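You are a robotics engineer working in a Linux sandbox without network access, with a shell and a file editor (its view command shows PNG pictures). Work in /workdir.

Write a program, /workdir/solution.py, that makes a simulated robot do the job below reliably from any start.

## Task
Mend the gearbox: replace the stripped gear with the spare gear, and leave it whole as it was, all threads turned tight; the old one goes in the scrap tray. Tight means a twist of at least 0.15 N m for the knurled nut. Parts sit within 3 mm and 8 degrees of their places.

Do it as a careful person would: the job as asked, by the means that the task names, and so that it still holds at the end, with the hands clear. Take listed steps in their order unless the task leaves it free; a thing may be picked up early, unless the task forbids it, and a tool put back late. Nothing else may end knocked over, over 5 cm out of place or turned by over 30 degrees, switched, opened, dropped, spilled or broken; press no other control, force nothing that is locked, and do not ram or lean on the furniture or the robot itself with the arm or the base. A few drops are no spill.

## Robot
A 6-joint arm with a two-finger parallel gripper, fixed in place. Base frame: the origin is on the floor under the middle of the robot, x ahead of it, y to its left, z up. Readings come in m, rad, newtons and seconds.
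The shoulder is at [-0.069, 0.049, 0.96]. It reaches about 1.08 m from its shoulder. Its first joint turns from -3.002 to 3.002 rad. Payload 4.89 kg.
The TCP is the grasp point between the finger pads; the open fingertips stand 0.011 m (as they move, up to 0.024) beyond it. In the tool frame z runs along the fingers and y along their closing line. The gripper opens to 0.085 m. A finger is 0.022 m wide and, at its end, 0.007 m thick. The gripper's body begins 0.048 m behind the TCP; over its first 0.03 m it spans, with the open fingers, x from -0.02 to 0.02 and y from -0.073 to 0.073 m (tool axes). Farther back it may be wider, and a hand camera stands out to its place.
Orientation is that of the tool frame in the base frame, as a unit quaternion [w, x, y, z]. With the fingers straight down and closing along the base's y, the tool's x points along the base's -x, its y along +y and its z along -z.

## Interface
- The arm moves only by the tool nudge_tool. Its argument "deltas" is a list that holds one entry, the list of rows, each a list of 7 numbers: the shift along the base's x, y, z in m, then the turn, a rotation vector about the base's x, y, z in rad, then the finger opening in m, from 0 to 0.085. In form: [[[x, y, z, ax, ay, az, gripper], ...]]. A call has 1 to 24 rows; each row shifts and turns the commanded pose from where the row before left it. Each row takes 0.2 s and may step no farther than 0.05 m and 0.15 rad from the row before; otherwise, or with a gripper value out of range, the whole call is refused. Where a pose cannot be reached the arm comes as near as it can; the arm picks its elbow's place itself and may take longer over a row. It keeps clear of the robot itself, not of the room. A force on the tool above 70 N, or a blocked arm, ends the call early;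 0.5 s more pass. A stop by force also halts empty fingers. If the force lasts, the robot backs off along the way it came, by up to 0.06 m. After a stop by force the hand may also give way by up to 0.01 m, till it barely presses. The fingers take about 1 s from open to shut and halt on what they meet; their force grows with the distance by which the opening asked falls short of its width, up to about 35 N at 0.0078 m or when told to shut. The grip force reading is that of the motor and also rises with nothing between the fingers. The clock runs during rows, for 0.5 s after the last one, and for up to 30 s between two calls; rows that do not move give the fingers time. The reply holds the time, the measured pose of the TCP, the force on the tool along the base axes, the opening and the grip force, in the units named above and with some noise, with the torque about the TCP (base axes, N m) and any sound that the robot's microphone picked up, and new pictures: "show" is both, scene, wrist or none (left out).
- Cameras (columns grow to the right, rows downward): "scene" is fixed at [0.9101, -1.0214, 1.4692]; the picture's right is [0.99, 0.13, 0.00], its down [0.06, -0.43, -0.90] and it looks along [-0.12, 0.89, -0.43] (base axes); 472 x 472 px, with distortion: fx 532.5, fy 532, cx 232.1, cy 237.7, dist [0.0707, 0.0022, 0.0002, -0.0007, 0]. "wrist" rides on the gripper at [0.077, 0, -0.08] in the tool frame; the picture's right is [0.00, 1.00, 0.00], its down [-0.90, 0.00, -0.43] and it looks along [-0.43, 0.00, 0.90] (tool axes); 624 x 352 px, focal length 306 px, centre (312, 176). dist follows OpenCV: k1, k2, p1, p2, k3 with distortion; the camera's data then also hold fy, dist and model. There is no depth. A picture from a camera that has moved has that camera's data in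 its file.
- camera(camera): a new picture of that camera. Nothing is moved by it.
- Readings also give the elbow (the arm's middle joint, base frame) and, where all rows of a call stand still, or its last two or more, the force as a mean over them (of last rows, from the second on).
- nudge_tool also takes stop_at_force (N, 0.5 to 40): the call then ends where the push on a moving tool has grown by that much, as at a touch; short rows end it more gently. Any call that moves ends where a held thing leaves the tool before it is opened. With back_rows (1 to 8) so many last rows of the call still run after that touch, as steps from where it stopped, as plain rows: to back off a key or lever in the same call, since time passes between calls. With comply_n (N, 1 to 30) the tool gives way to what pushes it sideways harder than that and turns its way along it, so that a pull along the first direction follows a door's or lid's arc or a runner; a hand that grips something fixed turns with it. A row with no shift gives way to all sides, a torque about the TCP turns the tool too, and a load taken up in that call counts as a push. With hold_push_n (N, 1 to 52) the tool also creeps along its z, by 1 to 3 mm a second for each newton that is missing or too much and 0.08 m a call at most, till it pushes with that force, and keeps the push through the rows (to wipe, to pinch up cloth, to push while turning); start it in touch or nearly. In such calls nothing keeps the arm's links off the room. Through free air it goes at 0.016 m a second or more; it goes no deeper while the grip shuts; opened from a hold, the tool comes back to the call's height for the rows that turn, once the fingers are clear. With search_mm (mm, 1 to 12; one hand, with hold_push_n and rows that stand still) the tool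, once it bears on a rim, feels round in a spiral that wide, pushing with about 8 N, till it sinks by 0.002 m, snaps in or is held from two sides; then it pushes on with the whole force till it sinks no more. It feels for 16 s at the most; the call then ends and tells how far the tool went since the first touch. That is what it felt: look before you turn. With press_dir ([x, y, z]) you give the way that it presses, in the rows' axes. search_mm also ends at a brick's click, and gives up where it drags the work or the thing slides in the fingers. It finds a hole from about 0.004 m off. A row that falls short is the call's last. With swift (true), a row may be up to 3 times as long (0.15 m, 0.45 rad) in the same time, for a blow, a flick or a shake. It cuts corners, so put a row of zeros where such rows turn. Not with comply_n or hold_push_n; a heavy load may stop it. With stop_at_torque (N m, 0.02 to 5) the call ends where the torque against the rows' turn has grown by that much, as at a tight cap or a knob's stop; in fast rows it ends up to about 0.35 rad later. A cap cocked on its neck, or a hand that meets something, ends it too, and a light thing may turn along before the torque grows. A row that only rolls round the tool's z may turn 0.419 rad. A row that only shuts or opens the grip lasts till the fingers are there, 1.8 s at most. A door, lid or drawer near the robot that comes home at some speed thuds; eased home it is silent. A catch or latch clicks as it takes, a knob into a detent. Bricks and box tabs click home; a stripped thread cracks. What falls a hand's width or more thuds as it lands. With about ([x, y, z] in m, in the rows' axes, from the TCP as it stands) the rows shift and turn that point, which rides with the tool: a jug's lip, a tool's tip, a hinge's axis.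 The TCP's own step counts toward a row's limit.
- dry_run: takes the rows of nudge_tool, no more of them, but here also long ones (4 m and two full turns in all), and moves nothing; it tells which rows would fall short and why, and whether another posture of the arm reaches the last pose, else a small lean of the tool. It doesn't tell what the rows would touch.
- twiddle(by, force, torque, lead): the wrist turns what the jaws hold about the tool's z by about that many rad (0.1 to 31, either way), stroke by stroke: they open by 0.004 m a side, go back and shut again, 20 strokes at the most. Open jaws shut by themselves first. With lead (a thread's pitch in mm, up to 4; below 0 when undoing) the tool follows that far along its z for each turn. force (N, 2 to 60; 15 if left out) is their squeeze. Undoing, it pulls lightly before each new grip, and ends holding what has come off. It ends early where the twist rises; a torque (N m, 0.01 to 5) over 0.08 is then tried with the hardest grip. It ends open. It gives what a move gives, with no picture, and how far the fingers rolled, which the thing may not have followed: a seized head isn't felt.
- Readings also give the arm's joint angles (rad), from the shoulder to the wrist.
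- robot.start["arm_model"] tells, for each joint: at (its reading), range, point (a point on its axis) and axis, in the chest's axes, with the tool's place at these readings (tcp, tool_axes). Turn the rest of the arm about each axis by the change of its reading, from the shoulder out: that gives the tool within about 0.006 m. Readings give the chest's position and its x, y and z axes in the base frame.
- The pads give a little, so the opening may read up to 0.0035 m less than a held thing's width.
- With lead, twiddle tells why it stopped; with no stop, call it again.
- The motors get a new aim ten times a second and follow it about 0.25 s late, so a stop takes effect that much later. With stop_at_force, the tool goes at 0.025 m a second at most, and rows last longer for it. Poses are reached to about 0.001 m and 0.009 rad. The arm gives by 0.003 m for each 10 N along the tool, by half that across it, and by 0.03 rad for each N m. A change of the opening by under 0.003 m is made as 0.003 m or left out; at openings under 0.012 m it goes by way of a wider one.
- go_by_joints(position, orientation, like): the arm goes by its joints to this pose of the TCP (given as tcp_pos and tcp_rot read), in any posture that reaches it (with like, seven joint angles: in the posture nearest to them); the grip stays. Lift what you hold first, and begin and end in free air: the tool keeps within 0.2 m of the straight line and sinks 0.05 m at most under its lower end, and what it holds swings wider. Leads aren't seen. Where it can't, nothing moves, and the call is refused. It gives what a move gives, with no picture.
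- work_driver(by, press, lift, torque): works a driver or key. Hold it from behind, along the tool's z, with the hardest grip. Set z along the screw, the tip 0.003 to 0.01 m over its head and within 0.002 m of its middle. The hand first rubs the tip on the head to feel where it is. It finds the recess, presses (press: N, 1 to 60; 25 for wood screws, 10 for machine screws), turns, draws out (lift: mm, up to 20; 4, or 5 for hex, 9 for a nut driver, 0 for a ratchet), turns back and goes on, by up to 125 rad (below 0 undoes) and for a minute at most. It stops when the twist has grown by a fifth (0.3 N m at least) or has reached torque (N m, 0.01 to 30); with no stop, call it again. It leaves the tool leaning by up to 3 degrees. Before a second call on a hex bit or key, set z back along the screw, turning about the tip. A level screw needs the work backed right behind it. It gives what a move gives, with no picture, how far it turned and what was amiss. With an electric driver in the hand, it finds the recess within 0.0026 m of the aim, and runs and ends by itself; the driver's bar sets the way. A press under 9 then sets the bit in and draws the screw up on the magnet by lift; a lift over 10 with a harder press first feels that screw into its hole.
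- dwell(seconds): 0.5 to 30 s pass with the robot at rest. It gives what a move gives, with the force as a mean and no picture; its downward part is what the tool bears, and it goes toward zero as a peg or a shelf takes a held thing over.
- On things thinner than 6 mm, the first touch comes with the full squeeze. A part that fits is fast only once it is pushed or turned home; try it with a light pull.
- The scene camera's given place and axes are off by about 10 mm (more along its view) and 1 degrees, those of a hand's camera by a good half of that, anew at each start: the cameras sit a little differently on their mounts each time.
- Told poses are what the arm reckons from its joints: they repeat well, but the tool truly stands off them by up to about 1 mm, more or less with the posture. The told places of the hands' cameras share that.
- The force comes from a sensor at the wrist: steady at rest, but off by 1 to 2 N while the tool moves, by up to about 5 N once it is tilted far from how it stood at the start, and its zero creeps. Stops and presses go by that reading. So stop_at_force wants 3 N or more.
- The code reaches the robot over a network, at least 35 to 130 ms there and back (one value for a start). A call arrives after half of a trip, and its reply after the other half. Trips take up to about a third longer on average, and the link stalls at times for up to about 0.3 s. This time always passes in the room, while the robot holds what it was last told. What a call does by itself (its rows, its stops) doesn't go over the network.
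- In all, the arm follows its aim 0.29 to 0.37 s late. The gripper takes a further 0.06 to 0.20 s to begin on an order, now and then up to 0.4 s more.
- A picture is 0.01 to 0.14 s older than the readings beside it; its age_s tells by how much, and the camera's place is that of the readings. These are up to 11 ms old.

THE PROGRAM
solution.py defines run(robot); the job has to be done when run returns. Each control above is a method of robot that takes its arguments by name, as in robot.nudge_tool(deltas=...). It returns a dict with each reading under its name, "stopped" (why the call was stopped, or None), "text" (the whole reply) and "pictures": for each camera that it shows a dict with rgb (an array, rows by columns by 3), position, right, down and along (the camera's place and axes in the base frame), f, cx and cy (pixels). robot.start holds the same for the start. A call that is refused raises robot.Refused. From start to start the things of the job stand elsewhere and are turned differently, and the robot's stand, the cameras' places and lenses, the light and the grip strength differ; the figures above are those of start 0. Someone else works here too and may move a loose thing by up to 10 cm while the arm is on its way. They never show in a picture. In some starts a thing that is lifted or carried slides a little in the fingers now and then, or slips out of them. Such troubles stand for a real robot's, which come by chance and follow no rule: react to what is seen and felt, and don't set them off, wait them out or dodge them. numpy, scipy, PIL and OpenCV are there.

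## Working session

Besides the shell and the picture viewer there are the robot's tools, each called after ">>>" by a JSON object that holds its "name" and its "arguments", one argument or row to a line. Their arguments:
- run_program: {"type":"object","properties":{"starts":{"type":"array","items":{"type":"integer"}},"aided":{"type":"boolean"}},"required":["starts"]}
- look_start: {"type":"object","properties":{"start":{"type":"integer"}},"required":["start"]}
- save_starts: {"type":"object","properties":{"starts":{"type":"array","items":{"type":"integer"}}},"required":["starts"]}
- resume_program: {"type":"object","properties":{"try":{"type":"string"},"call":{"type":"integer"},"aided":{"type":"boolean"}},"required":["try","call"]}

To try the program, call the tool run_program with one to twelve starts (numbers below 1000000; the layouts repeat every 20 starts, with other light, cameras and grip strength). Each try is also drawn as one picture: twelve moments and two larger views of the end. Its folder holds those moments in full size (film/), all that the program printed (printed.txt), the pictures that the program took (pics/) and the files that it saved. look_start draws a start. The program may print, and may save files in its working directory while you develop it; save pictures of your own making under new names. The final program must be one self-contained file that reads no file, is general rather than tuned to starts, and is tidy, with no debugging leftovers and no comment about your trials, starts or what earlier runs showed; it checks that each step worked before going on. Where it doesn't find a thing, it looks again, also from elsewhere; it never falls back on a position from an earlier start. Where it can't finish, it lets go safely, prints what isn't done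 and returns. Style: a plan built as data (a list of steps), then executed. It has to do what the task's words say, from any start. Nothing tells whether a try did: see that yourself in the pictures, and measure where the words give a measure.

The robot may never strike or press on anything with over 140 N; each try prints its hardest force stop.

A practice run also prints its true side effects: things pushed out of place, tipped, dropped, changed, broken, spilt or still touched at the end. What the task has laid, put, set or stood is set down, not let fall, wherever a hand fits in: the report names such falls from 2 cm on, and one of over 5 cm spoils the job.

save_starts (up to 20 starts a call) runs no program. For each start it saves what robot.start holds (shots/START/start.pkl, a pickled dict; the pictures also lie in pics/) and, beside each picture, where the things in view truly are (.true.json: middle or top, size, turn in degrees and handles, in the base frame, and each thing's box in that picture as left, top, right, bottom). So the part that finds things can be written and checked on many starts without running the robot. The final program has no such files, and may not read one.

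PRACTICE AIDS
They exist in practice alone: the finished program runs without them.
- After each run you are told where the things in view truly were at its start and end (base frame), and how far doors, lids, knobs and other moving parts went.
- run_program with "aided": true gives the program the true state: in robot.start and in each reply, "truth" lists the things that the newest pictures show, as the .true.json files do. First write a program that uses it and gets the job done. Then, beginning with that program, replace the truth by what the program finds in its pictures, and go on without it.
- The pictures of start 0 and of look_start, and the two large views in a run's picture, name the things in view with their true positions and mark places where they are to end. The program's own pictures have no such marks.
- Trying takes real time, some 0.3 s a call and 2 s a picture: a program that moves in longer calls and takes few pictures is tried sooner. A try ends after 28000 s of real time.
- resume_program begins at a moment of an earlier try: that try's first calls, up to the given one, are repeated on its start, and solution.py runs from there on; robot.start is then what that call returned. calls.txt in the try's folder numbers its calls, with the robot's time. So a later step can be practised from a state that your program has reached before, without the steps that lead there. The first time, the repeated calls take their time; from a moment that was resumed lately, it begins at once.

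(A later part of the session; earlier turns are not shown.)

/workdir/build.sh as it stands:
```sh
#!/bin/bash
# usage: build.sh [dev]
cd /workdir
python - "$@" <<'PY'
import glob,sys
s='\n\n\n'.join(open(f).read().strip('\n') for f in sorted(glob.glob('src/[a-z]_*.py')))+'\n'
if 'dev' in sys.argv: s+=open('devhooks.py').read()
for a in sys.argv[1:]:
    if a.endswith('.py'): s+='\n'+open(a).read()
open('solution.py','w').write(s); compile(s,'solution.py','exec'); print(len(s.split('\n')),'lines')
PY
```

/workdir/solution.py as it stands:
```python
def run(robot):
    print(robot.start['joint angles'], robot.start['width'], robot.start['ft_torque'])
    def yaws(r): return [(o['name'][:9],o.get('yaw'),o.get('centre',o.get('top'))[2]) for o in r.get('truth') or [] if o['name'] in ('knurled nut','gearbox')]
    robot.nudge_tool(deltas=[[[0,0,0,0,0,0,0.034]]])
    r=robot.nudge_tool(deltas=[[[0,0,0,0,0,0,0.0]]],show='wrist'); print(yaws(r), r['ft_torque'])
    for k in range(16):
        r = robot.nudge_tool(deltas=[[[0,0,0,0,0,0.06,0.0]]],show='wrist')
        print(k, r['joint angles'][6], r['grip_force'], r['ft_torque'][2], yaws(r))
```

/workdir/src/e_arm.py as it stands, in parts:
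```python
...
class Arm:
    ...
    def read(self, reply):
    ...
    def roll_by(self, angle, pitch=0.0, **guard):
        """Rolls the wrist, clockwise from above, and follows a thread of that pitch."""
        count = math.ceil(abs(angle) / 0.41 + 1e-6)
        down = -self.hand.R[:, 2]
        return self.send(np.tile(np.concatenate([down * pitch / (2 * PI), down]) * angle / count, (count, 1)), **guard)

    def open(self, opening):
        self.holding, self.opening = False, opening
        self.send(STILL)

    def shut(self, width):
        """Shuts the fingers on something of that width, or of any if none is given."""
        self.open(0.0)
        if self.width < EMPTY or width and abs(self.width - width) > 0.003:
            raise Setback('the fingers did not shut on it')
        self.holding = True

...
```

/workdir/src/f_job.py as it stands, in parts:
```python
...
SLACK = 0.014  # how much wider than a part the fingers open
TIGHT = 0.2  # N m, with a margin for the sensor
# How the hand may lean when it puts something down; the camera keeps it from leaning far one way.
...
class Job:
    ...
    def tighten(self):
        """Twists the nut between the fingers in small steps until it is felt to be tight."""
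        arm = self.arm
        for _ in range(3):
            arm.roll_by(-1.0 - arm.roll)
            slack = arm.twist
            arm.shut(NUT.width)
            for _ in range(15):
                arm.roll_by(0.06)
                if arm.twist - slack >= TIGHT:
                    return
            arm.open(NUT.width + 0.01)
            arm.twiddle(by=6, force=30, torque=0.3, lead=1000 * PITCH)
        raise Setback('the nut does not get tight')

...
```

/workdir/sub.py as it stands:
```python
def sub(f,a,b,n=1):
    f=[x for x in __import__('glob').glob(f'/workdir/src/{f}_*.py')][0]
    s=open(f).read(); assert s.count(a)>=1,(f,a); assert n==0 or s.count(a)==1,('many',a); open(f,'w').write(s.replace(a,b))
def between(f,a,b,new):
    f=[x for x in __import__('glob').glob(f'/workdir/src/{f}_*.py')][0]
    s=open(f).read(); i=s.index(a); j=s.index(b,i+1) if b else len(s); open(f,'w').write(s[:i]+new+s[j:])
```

>>> {"name": "resume_program", "arguments": {
  "try": "023_start110",
  "call": 401,
  "aided": true
}}

```text
start 110: the program ran to its end; ended at 687 s after 18 calls; force stops 0; side effects: gb nut1 is still touched; picture: runs/025_start110/film.png
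truly, at the start (base frame, m): gearbox middle [0.632, 0.521, 0.789], turned -70.0 degrees; black gear middle [0.623, 0.547, 0.798], turned -70.0 degrees; metal gear middle [0.642, 0.496, 0.798], turned -70.0 degrees; spare gear middle [0.81, 0.434, 0.771], turned -47.0 degrees; gearbox bridge middle [0.632, 0.521, 0.815], turned -70.0 degrees; knurled nut middle [0.61, 0.583, 0.826], turned -70.0 degrees; knurled nut middle [0.655, 0.459, 0.826], turned -70.0 degrees; stripped gear middle [0.632, 0.521, 0.799], turned -70.0 degrees
truly, at the end (base frame, m): gearbox middle [0.633, 0.522, 0.789], turned -70.0 degrees; black gear middle [0.624, 0.548, 0.798], turned -70.0 degrees; metal gear middle [0.642, 0.497, 0.798], turned -70.0 degrees; spare gear middle [0.633, 0.523, 0.799], turned 36.0 degrees; gearbox bridge middle [0.633, 0.523, 0.815], turned -70.0 degrees; knurled nut middle [0.627, 0.651, 0.757], turned 78.0 degrees; knurled nut middle [0.656, 0.461, 0.827], turned -103.0 degrees; stripped gear middle [0.506, 0.691, 0.765], turned -114.0 degrees; spares block middle [0.81, 0.435, 0.761], turned -46.0 degrees; pliers middle [0.842, 0.583, 0.758], turned -28.0 degrees; lamp circuit board middle [0.739, 0.711, 0.761], turned -54.0 degrees; scrap tray middle [0.507, 0.692, 0.762], turned -77.0 degrees; solder reel middle [0.665, 0.771, 0.761], turned -45.0 degrees; cross screwdriver middle [0.986, 0.435, 0.765], turned -56.0 degrees; brass wool middle [0.792, 0.806, 0.772], slid to -0.0 (shut 0.0, open 0.012); steel parts dish middle [0.933, 0.707, 0.772], turned -45.0 degrees
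truly, parts that move: brass wool slides from 0 (shut) to 12 (open) mm: -0 at the start, -0 to -0 on the way, -0 at the end; right drive wheel turns from 0 (shut) to 360 (open) degrees: 0 at the start, 0 to 0 on the way, 0 at the end
[0.482, 0.766, 0.0, 1.279, 2.042, 1.578, -0.702] 0.0227 [0.01, 0.11, 0.21]
[('gearbox', -70.0, 0.789), ('knurled n', 78.0, 0.757), ('knurled n', -158.0, 0.826)] [0.05, 0.04, 0.03]
0 -0.75 33.1 -0.11 [('gearbox', -70.0, 0.789), ('knurled n', 78.0, 0.757), ('knurled n', -155.0, 0.826)]
1 -0.81 33.0 -0.09 [('gearbox', -70.0, 0.789), ('knurled n', 78.0, 0.757), ('knurled n', -152.0, 0.826)]
2 -0.873 32.8 -0.08 [('gearbox', -70.0, 0.789), ('knurled n', 78.0, 0.757), ('knurled n', -148.0, 0.826)]
3 -0.935 33.0 -0.05 [('gearbox', -70.0, 0.789), ('knurled n', 78.0, 0.757), ('knurled n', -144.0, 0.826)]
4 -0.993 32.9 -0.06 [('gearbox', -70.0, 0.789), ('knurled n', 78.0, 0.757), ('knurled n', -141.0, 0.826)]
5 -1.058 32.5 -0.03 [('gearbox', -70.0, 0.789), ('knurled n', 78.0, 0.757), ('knurled n', -137.0, 0.826)]
6 -1.112 33.1 -0.03 [('gearbox', -70.0, 0.789), ('knurled n', 78.0, 0.757), ('knurled n', -134.0, 0.826)]
7 -1.176 33.0 -0.03 [('gearbox', -70.0, 0.789), ('knurled n', 78.0, 0.757), ('knurled n', -131.0, 0.826)]
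8 -1.234 32.1 -0.02 [('gearbox', -70.0, 0.789), ('knurled n', 78.0, 0.757), ('knurled n', -127.0, 0.826)]
9 -1.295 32.3 -0.02 [('gearbox', -70.0, 0.789), ('knurled n', 78.0, 0.757), ('knurled n', -124.0, 0.826)]
10 -1.356 32.8 -0.02 [('gearbox', -70.0, 0.789), ('knurled n', 78.0, 0.757), ('knurled n', -120.0, 0.826)]
11 -1.414 33.1 -0.01 [('gearbox', -70.0, 0.789), ('knurled n', 78.0, 0.757), ('knurled n', -117.0, 0.826)]
12 -1.477 32.8 -0.01 [('gearbox', -70.0, 0.789), ('knurled n', 78.0, 0.757), ('knurled n', -113.0, 0.827)]
13 -1.536 33.1 0.0 [('gearbox', -70.0, 0.789), ('knurled n', 78.0, 0.757), ('knurled n', -110.0, 0.827)]
14 -1.595 33.0 -0.01 [('gearbox', -70.0, 0.789), ('knurled n', 78.0, 0.757), ('knurled n', -107.0, 0.827)]
15 -1.655 32.8 -0.01 [('gearbox', -70.0, 0.789), ('knurled n', 78.0, 0.757), ('knurled n', -103.0, 0.827)]
```

>>> {"name": "resume_program", "arguments": {
  "try": "023_start110",
  "call": 51,
  "aided": true
}}

```text
start 110: the program ran to its end; ended at 77 s after 18 calls; force stops 0; side effects: gb nut1 is still touched; picture: runs/026_start110/film.png
truly, at the start (base frame, m): gearbox middle [0.632, 0.521, 0.789], turned -70.0 degrees; black gear middle [0.623, 0.547, 0.798], turned -70.0 degrees; metal gear middle [0.642, 0.496, 0.798], turned -70.0 degrees; spare gear middle [0.81, 0.434, 0.771], turned -47.0 degrees; gearbox bridge middle [0.632, 0.521, 0.815], turned -70.0 degrees; knurled nut middle [0.61, 0.583, 0.826], turned -70.0 degrees; knurled nut middle [0.655, 0.459, 0.826], turned -70.0 degrees; stripped gear middle [0.632, 0.521, 0.799], turned -70.0 degrees
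truly, at the end (base frame, m): gearbox middle [0.632, 0.521, 0.789], turned -70.0 degrees; black gear middle [0.623, 0.547, 0.798], turned -70.0 degrees; metal gear middle [0.642, 0.496, 0.798], turned -70.0 degrees; spare gear middle [0.81, 0.434, 0.771], turned -47.0 degrees; gearbox bridge middle [0.632, 0.521, 0.815], turned -70.0 degrees; knurled nut middle [0.61, 0.583, 0.826], turned -70.0 degrees; knurled nut middle [0.655, 0.459, 0.827], turned -15.0 degrees; stripped gear middle [0.632, 0.521, 0.799], turned -70.0 degrees; spares block middle [0.81, 0.434, 0.761], turned -47.0 degrees; pliers middle [0.842, 0.583, 0.758], turned -28.0 degrees; lamp circuit board middle [0.739, 0.711, 0.761], turned -54.0 degrees; scrap tray middle [0.507, 0.692, 0.762], turned -77.0 degrees; solder reel middle [0.665, 0.771, 0.761], turned -45.0 degrees; cross screwdriver middle [0.986, 0.435, 0.765], turned -56.0 degrees; brass wool middle [0.792, 0.806, 0.772], slid to -0.0 (shut 0.0, open 0.012); steel parts dish middle [0.933, 0.707, 0.772], turned -45.0 degrees
truly, parts that move: brass wool slides from 0 (shut) to 12 (open) mm: -0 at the start, -0 to -0 on the way, -0 at the end
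[0.48, 0.763, 0.0, 1.285, 2.04, 1.576, 2.8] 0.0237 [0.03, 0.02, 0.01]
[('gearbox', -70.0, 0.789), ('knurled n', -70.0, 0.826), ('knurled n', -70.0, 0.826)] [0.0, -0.01, 0.01]
0 2.744 33.3 -0.05 [('gearbox', -70.0, 0.789), ('knurled n', -70.0, 0.826), ('knurled n', -67.0, 0.826)]
1 2.679 32.2 -0.03 [('gearbox', -70.0, 0.789), ('knurled n', -70.0, 0.826), ('knurled n', -63.0, 0.826)]
2 2.62 32.3 -0.02 [('gearbox', -70.0, 0.789), ('knurled n', -70.0, 0.826), ('knurled n', -60.0, 0.826)]
3 2.56 33.1 -0.02 [('gearbox', -70.0, 0.789), ('knurled n', -70.0, 0.826), ('knurled n', -56.0, 0.826)]
4 2.501 33.2 -0.02 [('gearbox', -70.0, 0.789), ('knurled n', -70.0, 0.826), ('knurled n', -53.0, 0.826)]
5 2.442 32.5 -0.01 [('gearbox', -70.0, 0.789), ('knurled n', -70.0, 0.826), ('knurled n', -50.0, 0.826)]
6 2.381 33.1 -0.02 [('gearbox', -70.0, 0.789), ('knurled n', -70.0, 0.826), ('knurled n', -46.0, 0.826)]
7 2.323 33.0 -0.03 [('gearbox', -70.0, 0.789), ('knurled n', -70.0, 0.826), ('knurled n', -43.0, 0.827)]
8 2.258 32.1 -0.02 [('gearbox', -70.0, 0.789), ('knurled n', -70.0, 0.826), ('knurled n', -39.0, 0.827)]
9 2.201 32.5 -0.02 [('gearbox', -70.0, 0.789), ('knurled n', -70.0, 0.826), ('knurled n', -36.0, 0.827)]
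10 2.143 32.7 -0.02 [('gearbox', -70.0, 0.789), ('knurled n', -70.0, 0.826), ('knurled n', -33.0, 0.827)]
11 2.082 32.3 -0.02 [('gearbox', -70.0, 0.789), ('knurled n', -70.0, 0.826), ('knurled n', -29.0, 0.827)]
12 2.021 32.8 -0.02 [('gearbox', -70.0, 0.789), ('knurled n', -70.0, 0.826), ('knurled n', -26.0, 0.827)]
13 1.963 33.1 0.0 [('gearbox', -70.0, 0.789), ('knurled n', -70.0, 0.826), ('knurled n', -22.0, 0.827)]
14 1.902 33.0 -0.02 [('gearbox', -70.0, 0.789), ('knurled n', -70.0, 0.826), ('knurled n', -19.0, 0.827)]
15 1.841 32.8 -0.02 [('gearbox', -70.0, 0.789), ('knurled n', -70.0, 0.826), ('knurled n', -15.0, 0.827)]
```

```bash
cd /workdir && python - <<'E'
from sub import *
sub('f',"TIGHT = 0.2  # N m, with a margin for the sensor","TIGHT = 0.15  # N m")
sub('f','''        """Twists the nut between the fingers in small steps until it is felt to be tight."""''','''        """Twists the nut between the fingers in small steps, until the readings leave no doubt that it is tight."""''')
sub('f','''            slack = arm.twist
            arm.shut(NUT.width)
            for _ in range(15):
                arm.roll_by(0.06)
                if arm.twist - slack >= TIGHT:
                    return
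''','''            slack, surplus = arm.twist, 0.0
            arm.shut(NUT.width)
            for _ in range(20):
                arm.roll_by(0.06)
                surplus += max(arm.twist - slack - TIGHT, 0)
                if surplus >= TIGHT:
                    return
''')
E
./build.sh && python - <<'E'
import ast,re
s=open('/workdir/solution.py').read()
t=ast.parse(s)
print('long',[i+1 for i,l in enumerate(s.split('\n')) if len(l)>120])
defs=set()
for n in ast.walk(t):
    if isinstance(n,(ast.FunctionDef,ast.ClassDef)): defs.add(n.name)
    if isinstance(n,(ast.Import,ast.ImportFrom)): defs|={a.asname or a.name for a in n.names}
    if isinstance(n,ast.Name) and isinstance(n.ctx,ast.Store): defs.add(n.id)
    if isinstance(n,ast.Attribute) and isinstance(n.ctx,ast.Store): defs.add(n.attr)
used={n.id for n in ast.walk(t) if isinstance(n,ast.Name) and isinstance(n.ctx,ast.Load)}|{n.attr for n in ast.walk(t) if isinstance(n,ast.Attribute) and isinstance(n.ctx,ast.Load)}
print('unused',sorted(defs-used))
for f in ast.walk(t):
    if isinstance(f,ast.FunctionDef):
        loc={n.id for n in ast.walk(f) if isinstance(n,ast.Name) and isinstance(n.ctx,ast.Store)}|{a.arg for a in f.args.args}
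        u={n.id for n in ast.walk(f) if isinstance(n,ast.Name) and isinstance(n.ctx,ast.Load)}
        if loc-u-{'_','self'}: print(f.name,loc-u-{'_','self'})
print(re.findall(r'.*(?:truth|open\(.*\.[a-z]+[\'"]|start \d|trial|debug|TODO).*',s))
E
sed -n 275,296p src/f_job.py; cat src/b_shapes.py
```

```text
1457 lines
long []
unused ['_', '__call__', '__init__', '__matmul__']
white {'g'}
whatever {'b', 'g'}
grey {'g'}
[]
    def upright_grips(self, part):
        """Poses of the hand for picking up a part that stands upright, each with a cost."""
        pose, kind = part.pose, part.kind
        for yaw in pose.yaw + np.array([0, PI]) if kind.period else bearing(pose.p) + np.arange(-9, 10) * PI / 12:
            for lean in np.arange(0, 0.5, 0.04):
                yield self.hand_on(kind, pose.p, yaw, lean), lean

    def righting_grips(self, part):
        """Poses of the hand for picking up a fallen part, each with a cost.

        Those cost least that take it in the middle, and from which it can be turned upright.
        """
        pose, kind, core = part.pose, part.kind, part.kind.shape.solids[0]
        axis, floor = pose.R[:, 0 if kind.period else 2], pose(kind.shape.corners)[:, 2].min() + 0.0015
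        yaws = [bearing(axis), bearing(-axis)] + ([] if kind.period else [*self.along() + np.arange(24) * PI / 12])
        for yaw, lean in product(yaws, np.arange(-0.48, 0.4, 0.12)):
            attitude, way = turn(yaw, -lean), axis if kind.period else heading(yaw)
            grip = attitude.T @ pose.R
            left = 0 if kind is STRIPPED_GEAR else Pose(pose.p, righting(kind, grip) @ grip).tilt
            cost = 0.3 * abs(lean) + 0.5 * left + 2 * abs(axis @ attitude[:, 1])
            for off, aside in product(np.linspace(-1, 1, 7), (0, 0.004, -0.004)):
                middle = pose(core.middle) + off * max(core.half[0] - 0.014, 0.005) * way
# --------------------------------------------------------------------------- shapes

# Weights of red, green and blue that rise across one kind of edge; ANY takes any change.
ANY, TO_LIGHT, TO_WOOD, TO_BLUE = (0, 0, 0), (0.4, 0.4, 0.2), (1.0, 0, -0.8), (-0.7, 0, 0.7)

# A point on an edge: the edge's direction, the faces that meet there, and how it looks.
EDGE = np.dtype([('at', float, 3), ('along', float, 3), ('face', float, 3), ('side', float, 3),
                 ('colour', float, 3), ('weight', float), ('bore', bool)])


def edge(at, along, face, side, colour, weight, bore=False):
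    points = np.zeros(len(at), EDGE)
    for name, value in zip(EDGE.names, (at, along, face, side, colour, weight, bore)):
        points[name] = value
    return points


def ring(middle, radius, face, colour, weight=1.0, bore=False):
    angles = np.linspace(0, 2 * PI, int(np.clip(radius / 0.0003, 16, 48)), endpoint=False)
    out = np.column_stack([np.cos(angles), np.sin(angles), 0 * angles])
    return edge(middle + radius * out, np.cross(UP, out), face * UP, out, colour, weight, bore)


@dataclass
class Solid:
    """A box, or an upright cylinder, in a thing's frame. With no weight it only hides things."""
    middle: np.ndarray
    half: np.ndarray
    colour: tuple = ANY
    weight: float = 1.0
    round: bool = False
    toothed: bool = False  # then its rim looks like an edge only from afar

    def entry(self, eye, rays, swell):
        """How many of its own lengths each ray goes from the eye until it meets the solid, swollen all round."""
        start, half, way = eye - self.middle, self.half + swell, rays.T + 1e-9
        ends = np.stack([(-half - start)[:, None] / way, (half - start)[:, None] / way])
        enters, leaves = ends.min(0).max(0), ends.max(0).min(0)
        if self.round:
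            a, b = way[0] ** 2 + way[1] ** 2, start[:2] @ way[:2]
            root = np.sqrt(np.maximum(b * b - a * (start[:2] @ start[:2] - half[0] ** 2), 0))
            enters, leaves = np.maximum(enters, (-b - root) / a), np.minimum(leaves, (root - b) / a)
        return np.where(np.maximum(enters, 0) < leaves, enters, np.inf)

    @cached_property
    def corners(self):
        """Points along its sharp edges."""
        if self.round:
            return np.concatenate([ring(self.middle + face * self.half * UP, self.half[0], face,
                                        self.colour, self.weight) for face in (1, -1)])
        parts, axes = [], np.eye(3)
        for along, first, second in ((0, 2, 1), (1, 2, 0), (2, 0, 1)):
            run = np.linspace(-0.86, 0.86, int(np.clip(self.half[along] / 0.002, 1, 24)))
            for face in (axes[first], -axes[first]):
                for side in (axes[second], -axes[second]):
                    at = self.middle + self.half * (face + side + np.outer(run, axes[along]))
                    parts.append(edge(at, axes[along], face, side, self.colour, self.weight))
        return np.concatenate(parts)

    def edges(self, eye):
        """Its sharp edges and, if it is round, the lines where its wall turns away from the eye."""
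        parts = [self.corners]
        if self.round:
            radius, towards = self.half[0], bearing(eye - self.middle)
            spread = math.acos(radius / max(apart(eye, self.middle), radius))
            for way in (towards - spread, towards + spread):
                out, forth = heading(way), heading(way + PI / 2)
                at = self.middle + radius * out + np.outer(np.linspace(-0.7, 0.7, 5), self.half * UP)
                parts.append(edge(at, UP, out + forth, out - forth, self.colour, self.weight))
        points = np.concatenate(parts)
        if self.toothed:
            points['weight'] *= min(eye @ eye / 0.45 ** 2, 1)
        return points


def slab(length, width, foot, top, x=0.0, y=0.0, **look):
    return Solid(np.array([x, y, (foot + top) / 2]), np.array([length, width, top - foot]) / 2, **look)


def rod(radius, foot, top, x=0.0, **look):
    return slab(2 * radius, 2 * radius, foot, top, x, round=True, **look)


@dataclass
class Shape:
    """What a thing looks like. Its frame has its origin in the middle of its underside."""
    solids: list
    bores: list = field(default_factory=list)  # each the middle of its mouth, its radius and its colour

    def joined(self, other, place):
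        return Shape(self.solids + [replace(solid, middle=solid.middle + place) for solid in other.solids],
                     self.bores + [(np.add(middle, place), *rest) for middle, *rest in other.bores])

    @cached_property
    def corners(self):
        return np.concatenate([solid.corners['at'] for solid in self.solids])

    @cached_property
    def mouths(self):
        return np.array([middle for middle, *_ in self.bores])

    def entry(self, eye, rays, swell):
        return np.min([solid.entry(eye, rays, swell) for solid in self.solids], 0)

    def outline(self, eye):
        """The points of its edges that show from the eye."""
        points = np.concatenate([solid.edges(eye) for solid in self.solids if solid.weight] +
                                [ring(middle, radius, 1, colour, bore=True) for middle, radius, colour in self.bores])
        face, side = (((eye - points['at']) * points[name]).sum(1) > 0 for name in ('face', 'side'))
        crease = face & side & points['colour'].any(1)
        points = points[points['bore'] | (face | side) & ~crease]
        return points[self.entry(eye, points['at'] - eye, -0.0002) > 1]


def fingers(opening):
    """The two fingers and their links, in the hand's frame."""
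    tip, out = 0.033 - math.sqrt(0.057 ** 2 - (opening / 2 - 0.0063) ** 2), opening / 2 + 0.0015
    return Shape([slab(width, thickness, tip + foot, tip + top, y=way * (out + thickness / 2)) for way in (1, -1)
                  for width, thickness, foot, top in ((0.022, 0.0075, 0, 0.039), (0.036, 0.038, 0.039, 0.09))])


PALM = Shape([slab(0.05, 0.08, 0.048, 0.08), slab(0.05, 0.08, 0.066, 0.11, x=-0.08),  # the second is the camera
              *(rod(0.056, foot, foot + 0.02) for foot in (0.08, 0.12, 0.16))])
SIGHT = np.linspace([-0.077, 0, 0.08], [-0.025, 0, 0.02], 15)
```

```bash
cd /workdir && cp -r src old/src_027 && cp solution.py old/solution_027.py
```

```text
(no output)
```

>>> {"name": "run_program", "arguments": {
  "starts": [112,113,114,115,116,117,118,119,120,121,122,123]
}}

```text
start 112: the program ran to its end; ended at 731 s after 455 calls; force stops 0; side effects: none; picture: runs/027_start112/film.png
truly, at the start (base frame, m): gearbox middle [0.692, 0.409, 0.789], turned -62.0 degrees; metal gear middle [0.705, 0.385, 0.798], turned -62.0 degrees; spare gear middle [0.879, 0.284, 0.771], turned -29.0 degrees; gearbox bridge middle [0.692, 0.409, 0.815], turned -62.0 degrees; knurled nut middle [0.661, 0.467, 0.826], turned -62.0 degrees; knurled nut middle [0.723, 0.351, 0.826], turned -62.0 degrees; stripped gear middle [0.692, 0.409, 0.799], turned -62.0 degrees; scrap top [0.595, 0.624, 0.754], turned -59.0 degrees
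truly, at the end (base frame, m): gearbox middle [0.693, 0.408, 0.789], turned -62.0 degrees; black gear middle [0.68, 0.432, 0.798], turned -62.0 degrees; metal gear middle [0.706, 0.385, 0.798], turned -62.0 degrees; spare gear middle [0.693, 0.408, 0.799], turned 117.0 degrees; gearbox bridge middle [0.693, 0.408, 0.815], turned -62.0 degrees; knurled nut middle [0.662, 0.467, 0.826], turned -44.0 degrees; knurled nut middle [0.724, 0.35, 0.826], turned 144.0 degrees; stripped gear middle [0.598, 0.625, 0.765], turned -134.0 degrees; scrap top [0.595, 0.624, 0.754], turned -59.0 degrees; lamp circuit board middle [0.81, 0.569, 0.761], turned -54.0 degrees; spares block middle [0.879, 0.284, 0.761], turned -29.0 degrees; scrap tray middle [0.595, 0.624, 0.762], turned -59.0 degrees; pliers middle [0.913, 0.442, 0.758], turned -28.0 degrees; solder reel middle [0.735, 0.629, 0.761], turned -45.0 degrees
truly, parts that move: brass wool slides from 0 (shut) to 12 (open) mm: -0 at the start, -0 to -0 on the way, -0 at the end; rover switch turns from -10 (shut) to 10 (open) degrees: -10 at the start, -10 to -10 on the way, -10 at the end
Trying to put the spare gear on the axle: the gearbox is no longer where it was.
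Trying to put the bridge back: the bridge has slid in the fingers.
The gearbox is mended.

start 113: the program ran to its end; ended at 690 s after 436 calls; force stops 0; side effects: none; picture: runs/027_start113/film.png
truly, at the start (base frame, m): gearbox middle [0.623, 0.37, 0.789], turned -36.0 degrees; black gear middle [0.601, 0.386, 0.798], turned -36.0 degrees; metal gear middle [0.644, 0.354, 0.798], turned -36.0 degrees; spare gear middle [0.77, 0.299, 0.771], turned -76.0 degrees; gearbox bridge middle [0.623, 0.37, 0.815], turned -36.0 degrees; knurled nut middle [0.569, 0.409, 0.826], turned -36.0 degrees; knurled nut middle [0.676, 0.331, 0.826], turned -36.0 degrees; stripped gear middle [0.623, 0.37, 0.799], turned -36.0 degrees; scrap top [0.496, 0.574, 0.754], turned -37.0 degrees; scrap tray middle [0.496, 0.574, 0.762], turned -37.0 degrees
truly, at the end (base frame, m): gearbox middle [0.624, 0.37, 0.789], turned -36.0 degrees; black gear middle [0.602, 0.386, 0.798], turned -36.0 degrees; metal gear middle [0.646, 0.354, 0.798], turned -36.0 degrees; spare gear middle [0.624, 0.37, 0.799], turned -130.0 degrees; gearbox bridge middle [0.624, 0.37, 0.815], turned -36.0 degrees; knurled nut middle [0.571, 0.409, 0.826], turned 121.0 degrees; knurled nut middle [0.677, 0.331, 0.826], turned -156.0 degrees; stripped gear middle [0.497, 0.573, 0.765], turned 49.0 degrees; scrap top [0.496, 0.574, 0.754], turned -37.0 degrees; spares block middle [0.77, 0.299, 0.761], turned -76.0 degrees; pliers middle [0.842, 0.442, 0.758], turned -28.0 degrees; lamp circuit board middle [0.739, 0.569, 0.761], turned -54.0 degrees; solder reel middle [0.665, 0.629, 0.761], turned -45.0 degrees; scrap tray middle [0.496, 0.574, 0.762], turned -37.0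 degrees
truly, parts that move: brass wool slides from 0 (shut) to 12 (open) mm: -0 at the start, -0 to -0 on the way, -0 at the end
The gearbox is mended.

start 114: the program ran to its end; ended at 786 s after 510 calls; force stops 1, the hardest at 70 N; side effects: none; picture: runs/027_start114/film.png
truly, at the start (base frame, m): gearbox middle [0.731, 0.471, 0.789], turned -44.0 degrees; black gear middle [0.712, 0.489, 0.798], turned -44.0 degrees; metal gear middle [0.751, 0.452, 0.798], turned -44.0 degrees; spare gear middle [0.96, 0.376, 0.771], turned -45.0 degrees; gearbox bridge middle [0.731, 0.471, 0.815], turned -44.0 degrees; knurled nut middle [0.684, 0.516, 0.826], turned -44.0 degrees; knurled nut middle [0.779, 0.425, 0.826], turned -44.0 degrees; stripped gear middle [0.731, 0.471, 0.799], turned -44.0 degrees; scrap top [0.678, 0.697, 0.754], turned -69.0 degrees
truly, at the end (base frame, m): gearbox middle [0.731, 0.469, 0.789], turned -44.0 degrees; black gear middle [0.711, 0.488, 0.798], turned -44.0 degrees; metal gear middle [0.75, 0.45, 0.798], turned -44.0 degrees; spare gear middle [0.731, 0.469, 0.799], turned 158.0 degrees; gearbox bridge middle [0.731, 0.469, 0.815], turned -45.0 degrees; knurled nut middle [0.683, 0.515, 0.826], turned -7.0 degrees; knurled nut middle [0.778, 0.423, 0.826], turned 180.0 degrees; stripped gear middle [0.673, 0.695, 0.765], turned 45.0 degrees; scrap top [0.678, 0.697, 0.754], turned -69.0 degrees
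truly, parts that move: brass wool slides from 0 (shut) to 12 (open) mm: -0 at the start, -0 to -0 on the way, -0 at the end
Trying to put the spare gear on the axle: the gearbox is no longer where it was.
Trying to put the spare gear on the axle: the gearbox is no longer where it was.
Trying to put the spare gear on the axle: the arm was held up (stopped in row 1: the force on the tool passed its limit at 70 N (the readings are from after the stop); the commanded pose is now the measured one).
Trying to put the spare gear on the axle: it slipped out of the fingers.
The gearbox is mended.

start 115: the program ran to its end; ended at 656 s after 406 calls; force stops 0; side effects: none; picture: runs/027_start115/film.png
truly, at the start (base frame, m): gearbox middle [0.726, 0.577, 0.789], turned -26.0 degrees; metal gear middle [0.75, 0.565, 0.798], turned -26.0 degrees; spare gear middle [0.882, 0.424, 0.771], turned -68.0 degrees; gearbox bridge middle [0.726, 0.577, 0.815], turned -26.0 degrees; knurled nut middle [0.666, 0.607, 0.826], turned -26.0 degrees; knurled nut middle [0.785, 0.548, 0.826], turned -26.0 degrees; stripped gear middle [0.726, 0.577, 0.799], turned -26.0 degrees; scrap top [0.568, 0.705, 0.754], turned -29.0 degrees
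truly, at the end (base frame, m): gearbox middle [0.727, 0.576, 0.789], turned -27.0 degrees; black gear middle [0.702, 0.588, 0.798], turned -27.0 degrees; metal gear middle [0.751, 0.563, 0.798], turned -27.0 degrees; spare gear middle [0.727, 0.575, 0.799], turned -120.0 degrees; gearbox bridge middle [0.727, 0.576, 0.815], turned -27.0 degrees; knurled nut middle [0.668, 0.605, 0.826], turned 14.0 degrees; knurled nut middle [0.785, 0.546, 0.826], turned 22.0 degrees; stripped gear middle [0.568, 0.703, 0.765], turned 51.0 degrees; scrap top [0.568, 0.705, 0.754], turned -29.0 degrees; scrap tray middle [0.568, 0.705, 0.762], turned -29.0 degrees
truly, parts that move: brass wool slides from 0 (shut) to 12 (open) mm: -0 at the start, -0 to -0 on the way, -0 at the end
The gearbox is mended.

start 116: the program ran to its end; ended at 654 s after 420 calls; force stops 0; side effects: none; picture: runs/027_start116/film.png
truly, at the start (base frame, m): gearbox middle [0.663, 0.581, 0.789], turned -98.0 degrees; black gear middle [0.667, 0.608, 0.798], turned -98.0 degrees; metal gear middle [0.659, 0.555, 0.798], turned -98.0 degrees; spare gear middle [0.881, 0.426, 0.771], turned -77.0 degrees; gearbox bridge middle [0.663, 0.581, 0.815], turned -98.0 degrees; knurled nut middle [0.673, 0.647, 0.826], turned -98.0 degrees; knurled nut middle [0.654, 0.516, 0.826], turned -98.0 degrees; stripped gear middle [0.663, 0.581, 0.799], turned -98.0 degrees; scrap top [0.529, 0.736, 0.754], turned -27.0 degrees
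truly, at the end (base frame, m): gearbox middle [0.663, 0.581, 0.789], turned -98.0 degrees; black gear middle [0.667, 0.608, 0.798], turned -98.0 degrees; metal gear middle [0.659, 0.554, 0.798], turned -98.0 degrees; spare gear middle [0.664, 0.581, 0.799], turned 15.0 degrees; gearbox bridge middle [0.664, 0.581, 0.815], turned -98.0 degrees; knurled nut middle [0.673, 0.646, 0.826], turned -139.0 degrees; knurled nut middle [0.654, 0.516, 0.826], turned 34.0 degrees; stripped gear middle [0.531, 0.737, 0.765], turned -125.0 degrees; scrap top [0.529, 0.736, 0.754], turned -27.0 degrees; scrap tray middle [0.529, 0.736, 0.762], turned -27.0 degrees
truly, parts that move: brass wool slides from 0 (shut) to 12 (open) mm: -0 at the start, -0 to -0 on the way, -0 at the end
The gearbox is mended.

start 117: the program ran to its end; ended at 812 s after 511 calls; force stops 0; side effects: none; picture: runs/027_start117/film.png
truly, at the start (base frame, m): gearbox middle [0.704, 0.59, 0.789], turned -39.0 degrees; black gear middle [0.683, 0.606, 0.798], turned -39.0 degrees; metal gear middle [0.725, 0.573, 0.798], turned -39.0 degrees; spare gear middle [0.837, 0.439, 0.771], turned -40.0 degrees; gearbox bridge middle [0.704, 0.59, 0.815], turned -39.0 degrees; knurled nut middle [0.652, 0.631, 0.826], turned -39.0 degrees; knurled nut middle [0.755, 0.548, 0.826], turned -39.0 degrees; stripped gear middle [0.704, 0.59, 0.799], turned -39.0 degrees; scrap top [0.58, 0.729, 0.754], turned -43.0 degrees
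truly, at the end (base frame, m): gearbox middle [0.704, 0.59, 0.789], turned -39.0 degrees; black gear middle [0.683, 0.607, 0.798], turned -39.0 degrees; metal gear middle [0.725, 0.573, 0.798], turned -39.0 degrees; spare gear middle [0.704, 0.59, 0.799], turned -106.0 degrees; gearbox bridge middle [0.704, 0.59, 0.815], turned -39.0 degrees; knurled nut middle [0.652, 0.631, 0.826], turned 121.0 degrees; knurled nut middle [0.755, 0.549, 0.826], turned 120.0 degrees; stripped gear middle [0.582, 0.728, 0.765], turned 51.0 degrees; scrap top [0.58, 0.729, 0.754], turned -43.0 degrees; scrap tray middle [0.58, 0.729, 0.762], turned -43.0 degrees; spares block middle [0.837, 0.438, 0.761], turned -40.0 degrees
truly, parts that move: brass wool slides from 0 (shut) to 12 (open) mm: -0 at the start, -0 to -0 on the way, -0 at the end; rover switch turns from -10 (shut) to 10 (open) degrees: -10 at the start, -10 to -10 on the way, -10 at the end
Trying to unscrew the first nut: it slipped out of the fingers.
Trying to unscrew the first nut: it slipped out of the fingers.
Trying to put the bridge back: the bridge is no longer where it was.
The gearbox is mended.

start 118: the program ran to its end; ended at 652 s after 406 calls; force stops 0; side effects: none; picture: runs/027_start118/film.png
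truly, at the start (base frame, m): gearbox middle [0.686, 0.455, 0.789], turned -55.0 degrees; black gear middle [0.671, 0.478, 0.798], turned -55.0 degrees; metal gear middle [0.701, 0.433, 0.798], turned -55.0 degrees; spare gear middle [0.867, 0.408, 0.771], turned -45.0 degrees; gearbox bridge middle [0.686, 0.455, 0.815], turned -55.0 degrees; knurled nut middle [0.648, 0.51, 0.826], turned -55.0 degrees; knurled nut middle [0.723, 0.401, 0.826], turned -55.0 degrees; stripped gear middle [0.686, 0.455, 0.799], turned -55.0 degrees
truly, at the end (base frame, m): gearbox middle [0.687, 0.457, 0.789], turned -56.0 degrees; black gear middle [0.672, 0.479, 0.798], turned -56.0 degrees; metal gear middle [0.702, 0.435, 0.798], turned -56.0 degrees; spare gear middle [0.687, 0.457, 0.799], turned -81.0 degrees; gearbox bridge middle [0.687, 0.457, 0.815], turned -56.0 degrees; knurled nut middle [0.65, 0.512, 0.826], turned -89.0 degrees; knurled nut middle [0.724, 0.402, 0.826], turned 160.0 degrees; stripped gear middle [0.534, 0.639, 0.765], turned 50.0 degrees; scrap top [0.533, 0.641, 0.754], turned -20.0 degrees; spares block middle [0.868, 0.409, 0.761], turned -45.0 degrees; scrap tray middle [0.533, 0.641, 0.762], turned -20.0 degrees; lamp circuit board middle [0.81, 0.64, 0.761], turned -54.0 degrees
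truly, parts that move: brass wool slides from 0 (shut) to 12 (open) mm: -0 at the start, -0 to -0 on the way, -0 at the end
The gearbox is mended.

start 119: the program ran to its end; ended at 942 s after 637 calls; force stops 0; side effects: none; picture: runs/027_start119/film.png
truly, at the start (base frame, m): gearbox middle [0.652, 0.52, 0.789], turned 4.0 degrees; black gear middle [0.625, 0.518, 0.798], turned 4.0 degrees; metal gear middle [0.679, 0.522, 0.798], turned 4.0 degrees; spare gear middle [0.802, 0.401, 0.771], turned -57.0 degrees; gearbox bridge middle [0.652, 0.52, 0.815], turned 4.0 degrees; knurled nut middle [0.586, 0.515, 0.826], turned 4.0 degrees; knurled nut middle [0.718, 0.524, 0.826], turned 4.0 degrees; stripped gear middle [0.652, 0.52, 0.799], turned 4.0 degrees; scrap top [0.496, 0.768, 0.754], turned -40.0 degrees; scrap tray middle [0.496, 0.768, 0.762], turned -40.0 degrees
truly, at the end (base frame, m): gearbox middle [0.651, 0.521, 0.789], turned 3.0 degrees; black gear middle [0.624, 0.519, 0.798], turned 3.0 degrees; metal gear middle [0.678, 0.522, 0.798], turned 3.0 degrees; spare gear middle [0.651, 0.521, 0.799], turned -19.0 degrees; gearbox bridge middle [0.651, 0.521, 0.815], turned 3.0 degrees; knurled nut middle [0.585, 0.517, 0.826], turned 125.0 degrees; knurled nut middle [0.717, 0.525, 0.826], turned -99.0 degrees; stripped gear middle [0.498, 0.769, 0.765], turned 57.0 degrees; scrap top [0.496, 0.768, 0.754], turned -40.0 degrees; spares block middle [0.802, 0.401, 0.761], turned -57.0 degrees; pliers middle [0.842, 0.584, 0.758], turned -28.0 degrees; lamp circuit board middle [0.739, 0.711, 0.761], turned -54.0 degrees
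truly, parts that move: brass wool slides from 0 (shut) to 12 (open) mm: -0 at the start, -0 to -0 on the way, -0 at the end; rover switch turns from -10 (shut) to 10 (open) degrees: -10 at the start, -10 to -10 on the way, -10 at the end
Trying to put the spare gear on the axle: the spare gear does not go on.
The gearbox is mended.

start 120: the program ran to its end; ended at 663 s after 396 calls; force stops 0; side effects: none; picture: runs/027_start120/film.png
truly, at the start (base frame, m): gearbox middle [0.732, 0.442, 0.789], turned -66.0 degrees; black gear middle [0.721, 0.467, 0.798], turned -66.0 degrees; metal gear middle [0.743, 0.417, 0.798], turned -66.0 degrees; spare gear middle [0.918, 0.318, 0.771], turned -64.0 degrees; gearbox bridge middle [0.732, 0.442, 0.815], turned -66.0 degrees; knurled nut middle [0.705, 0.502, 0.826], turned -66.0 degrees; knurled nut middle [0.759, 0.382, 0.826], turned -66.0 degrees; stripped gear middle [0.732, 0.442, 0.799], turned -66.0 degrees; scrap top [0.642, 0.642, 0.754], turned -24.0 degrees
truly, at the end (base frame, m): gearbox middle [0.731, 0.442, 0.789], turned -66.0 degrees; black gear middle [0.72, 0.467, 0.798], turned -66.0 degrees; metal gear middle [0.742, 0.417, 0.798], turned -66.0 degrees; spare gear middle [0.731, 0.442, 0.799], turned 32.0 degrees; gearbox bridge middle [0.731, 0.442, 0.815], turned -66.0 degrees; knurled nut middle [0.704, 0.502, 0.826], turned 123.0 degrees; knurled nut middle [0.758, 0.382, 0.826], turned 130.0 degrees; stripped gear middle [0.642, 0.643, 0.765], turned -135.0 degrees; scrap top [0.642, 0.642, 0.754], turned -24.0 degrees; scrap tray middle [0.642, 0.642, 0.762], turned -24.0 degrees; spares block middle [0.918, 0.318, 0.761], turned -64.0 degrees
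truly, parts that move: brass wool slides from 0 (shut) to 12 (open) mm: -0 at the start, -0 to -0 on the way, -0 at the end
The gearbox is mended.

start 121: the program ran to its end; ended at 656 s after 409 calls; force stops 0; side effects: none; picture: runs/027_start121/film.png
truly, at the start (base frame, m): gearbox middle [0.621, 0.579, 0.789], turned -20.0 degrees; black gear middle [0.595, 0.588, 0.798], turned -20.0 degrees; metal gear middle [0.646, 0.57, 0.798], turned -20.0 degrees; spare gear middle [0.81, 0.48, 0.771], turned -34.0 degrees; gearbox bridge middle [0.621, 0.579, 0.815], turned -20.0 degrees; knurled nut middle [0.559, 0.602, 0.826], turned -20.0 degrees; knurled nut middle [0.683, 0.556, 0.826], turned -20.0 degrees; stripped gear middle [0.621, 0.579, 0.799], turned -20.0 degrees; scrap top [0.501, 0.784, 0.754], turned -68.0 degrees; scrap tray middle [0.501, 0.784, 0.762], turned -68.0 degrees
truly, at the end (base frame, m): gearbox middle [0.621, 0.58, 0.789], turned -20.0 degrees; black gear middle [0.596, 0.589, 0.798], turned -20.0 degrees; metal gear middle [0.647, 0.57, 0.798], turned -20.0 degrees; spare gear middle [0.621, 0.58, 0.799], turned -87.0 degrees; gearbox bridge middle [0.621, 0.58, 0.815], turned -20.0 degrees; knurled nut middle [0.559, 0.602, 0.826], turned 26.0 degrees; knurled nut middle [0.683, 0.557, 0.826], turned 10.0 degrees; stripped gear middle [0.5, 0.782, 0.765], turned 57.0 degrees; scrap top [0.501, 0.784, 0.754], turned -68.0 degrees; spares block middle [0.811, 0.479, 0.761], turned -34.0 degrees; scrap tray middle [0.501, 0.784, 0.762], turned -68.0 degrees
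truly, parts that move: brass wool slides from 0 (shut) to 12 (open) mm: -0 at the start, -0 to -0 on the way, -0 at the end
The gearbox is mended.

start 122: the program ran to its end; ended at 630 s after 402 calls; force stops 0; side effects: none; picture: runs/027_start122/film.png
truly, at the start (base frame, m): gearbox middle [0.774, 0.433, 0.789], turned -66.0 degrees; black gear middle [0.763, 0.457, 0.798], turned -66.0 degrees; metal gear middle [0.785, 0.408, 0.798], turned -66.0 degrees; spare gear middle [0.96, 0.377, 0.771], turned -28.0 degrees; gearbox bridge middle [0.774, 0.433, 0.815], turned -66.0 degrees; knurled nut middle [0.747, 0.493, 0.826], turned -66.0 degrees; knurled nut middle [0.801, 0.373, 0.826], turned -66.0 degrees; stripped gear middle [0.774, 0.433, 0.799], turned -66.0 degrees; scrap top [0.636, 0.583, 0.754], turned -6.0 degrees
truly, at the end (base frame, m): gearbox middle [0.772, 0.433, 0.789], turned -66.0 degrees; black gear middle [0.761, 0.458, 0.798], turned -66.0 degrees; metal gear middle [0.784, 0.409, 0.798], turned -66.0 degrees; spare gear middle [0.772, 0.433, 0.799], turned 65.0 degrees; gearbox bridge middle [0.773, 0.434, 0.815], turned -65.0 degrees; knurled nut middle [0.745, 0.493, 0.826], turned 152.0 degrees; knurled nut middle [0.8, 0.373, 0.826], turned 117.0 degrees; stripped gear middle [0.633, 0.581, 0.765], turned -138.0 degrees; scrap top [0.636, 0.583, 0.754], turned -6.0 degrees; scrap tray middle [0.636, 0.583, 0.762], turned -6.0 degrees
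truly, parts that move: brass wool slides from 0 (shut) to 12 (open) mm: -0 at the start, -0 to -0 on the way, -0 at the end
The gearbox is mended.

start 123: the program ran to its end; ended at 1224 s after 811 calls; force stops 0; side effects: none; picture: runs/027_start123/film.png
truly, at the start (base frame, m): gearbox middle [0.634, 0.55, 0.789], turned -60.0 degrees; metal gear middle [0.647, 0.526, 0.798], turned -60.0 degrees; spare gear middle [0.852, 0.389, 0.771], turned -58.0 degrees; gearbox bridge middle [0.634, 0.55, 0.815], turned -60.0 degrees; scrap top [0.483, 0.669, 0.754], turned -26.0 degrees
truly, at the end (base frame, m): gearbox middle [0.637, 0.549, 0.789], turned -61.0 degrees; black gear middle [0.624, 0.573, 0.798], turned -61.0 degrees; metal gear middle [0.651, 0.526, 0.798], turned -61.0 degrees; spare gear middle [0.637, 0.549, 0.799], turned 99.0 degrees; gearbox bridge middle [0.637, 0.55, 0.815], turned -61.0 degrees; knurled nut middle [0.605, 0.607, 0.826], turned 180.0 degrees; knurled nut middle [0.67, 0.492, 0.826], turned 128.0 degrees; stripped gear middle [0.484, 0.668, 0.765], turned -125.0 degrees; scrap top [0.483, 0.669, 0.754], turned -26.0 degrees; scrap tray middle [0.483, 0.669, 0.762], turned -26.0 degrees; solder reel middle [0.7, 0.735, 0.761], turned -45.0 degrees; lamp circuit board middle [0.774, 0.675, 0.761], turned -54.0 degrees
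truly, parts that move: brass wool slides from 0 (shut) to 12 (open) mm: -0 at the start, -0 to -0 on the way, -0 at the end; temperature dial turns from -120 (shut) to 120 (open) degrees: -120 at the start, -120 to -120 on the way, -120 at the end
Trying to put the spare gear on the axle: the spare gear does not go on.
Trying to screw the second nut tight: it slipped out of the fingers.
Trying to screw the second nut tight: it slipped out of the fingers.
Trying to screw the second nut tight: it slipped out of the fingers.
The gearbox is mended.
```

View /workdir/runs/027_start114/film.png

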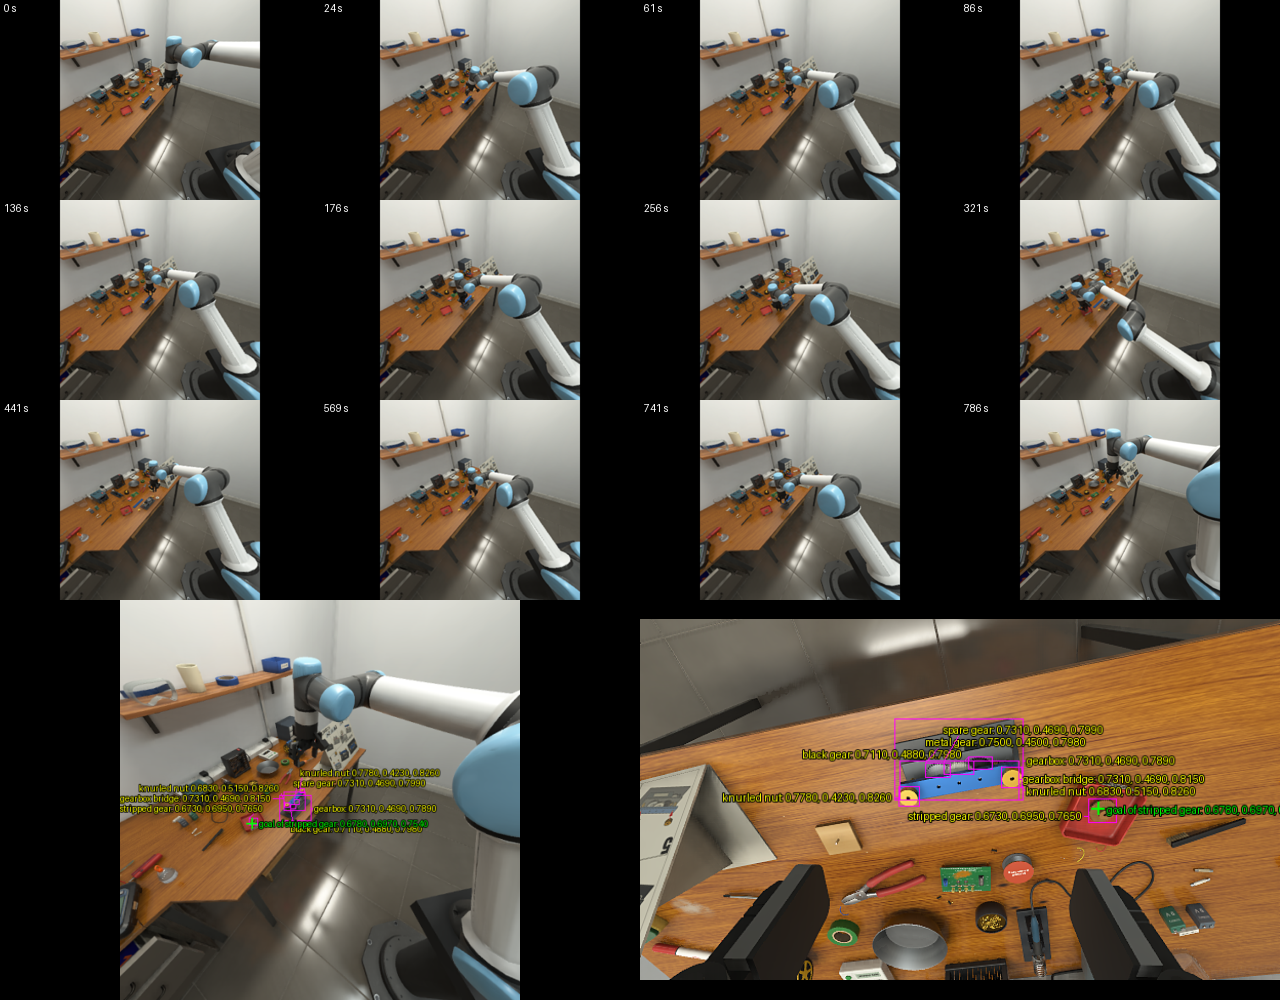

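```bash
cd /workdir && ls runs/027_start114/pics | wc -l && ./build.sh dev
```

```text
136
1531 lines
```

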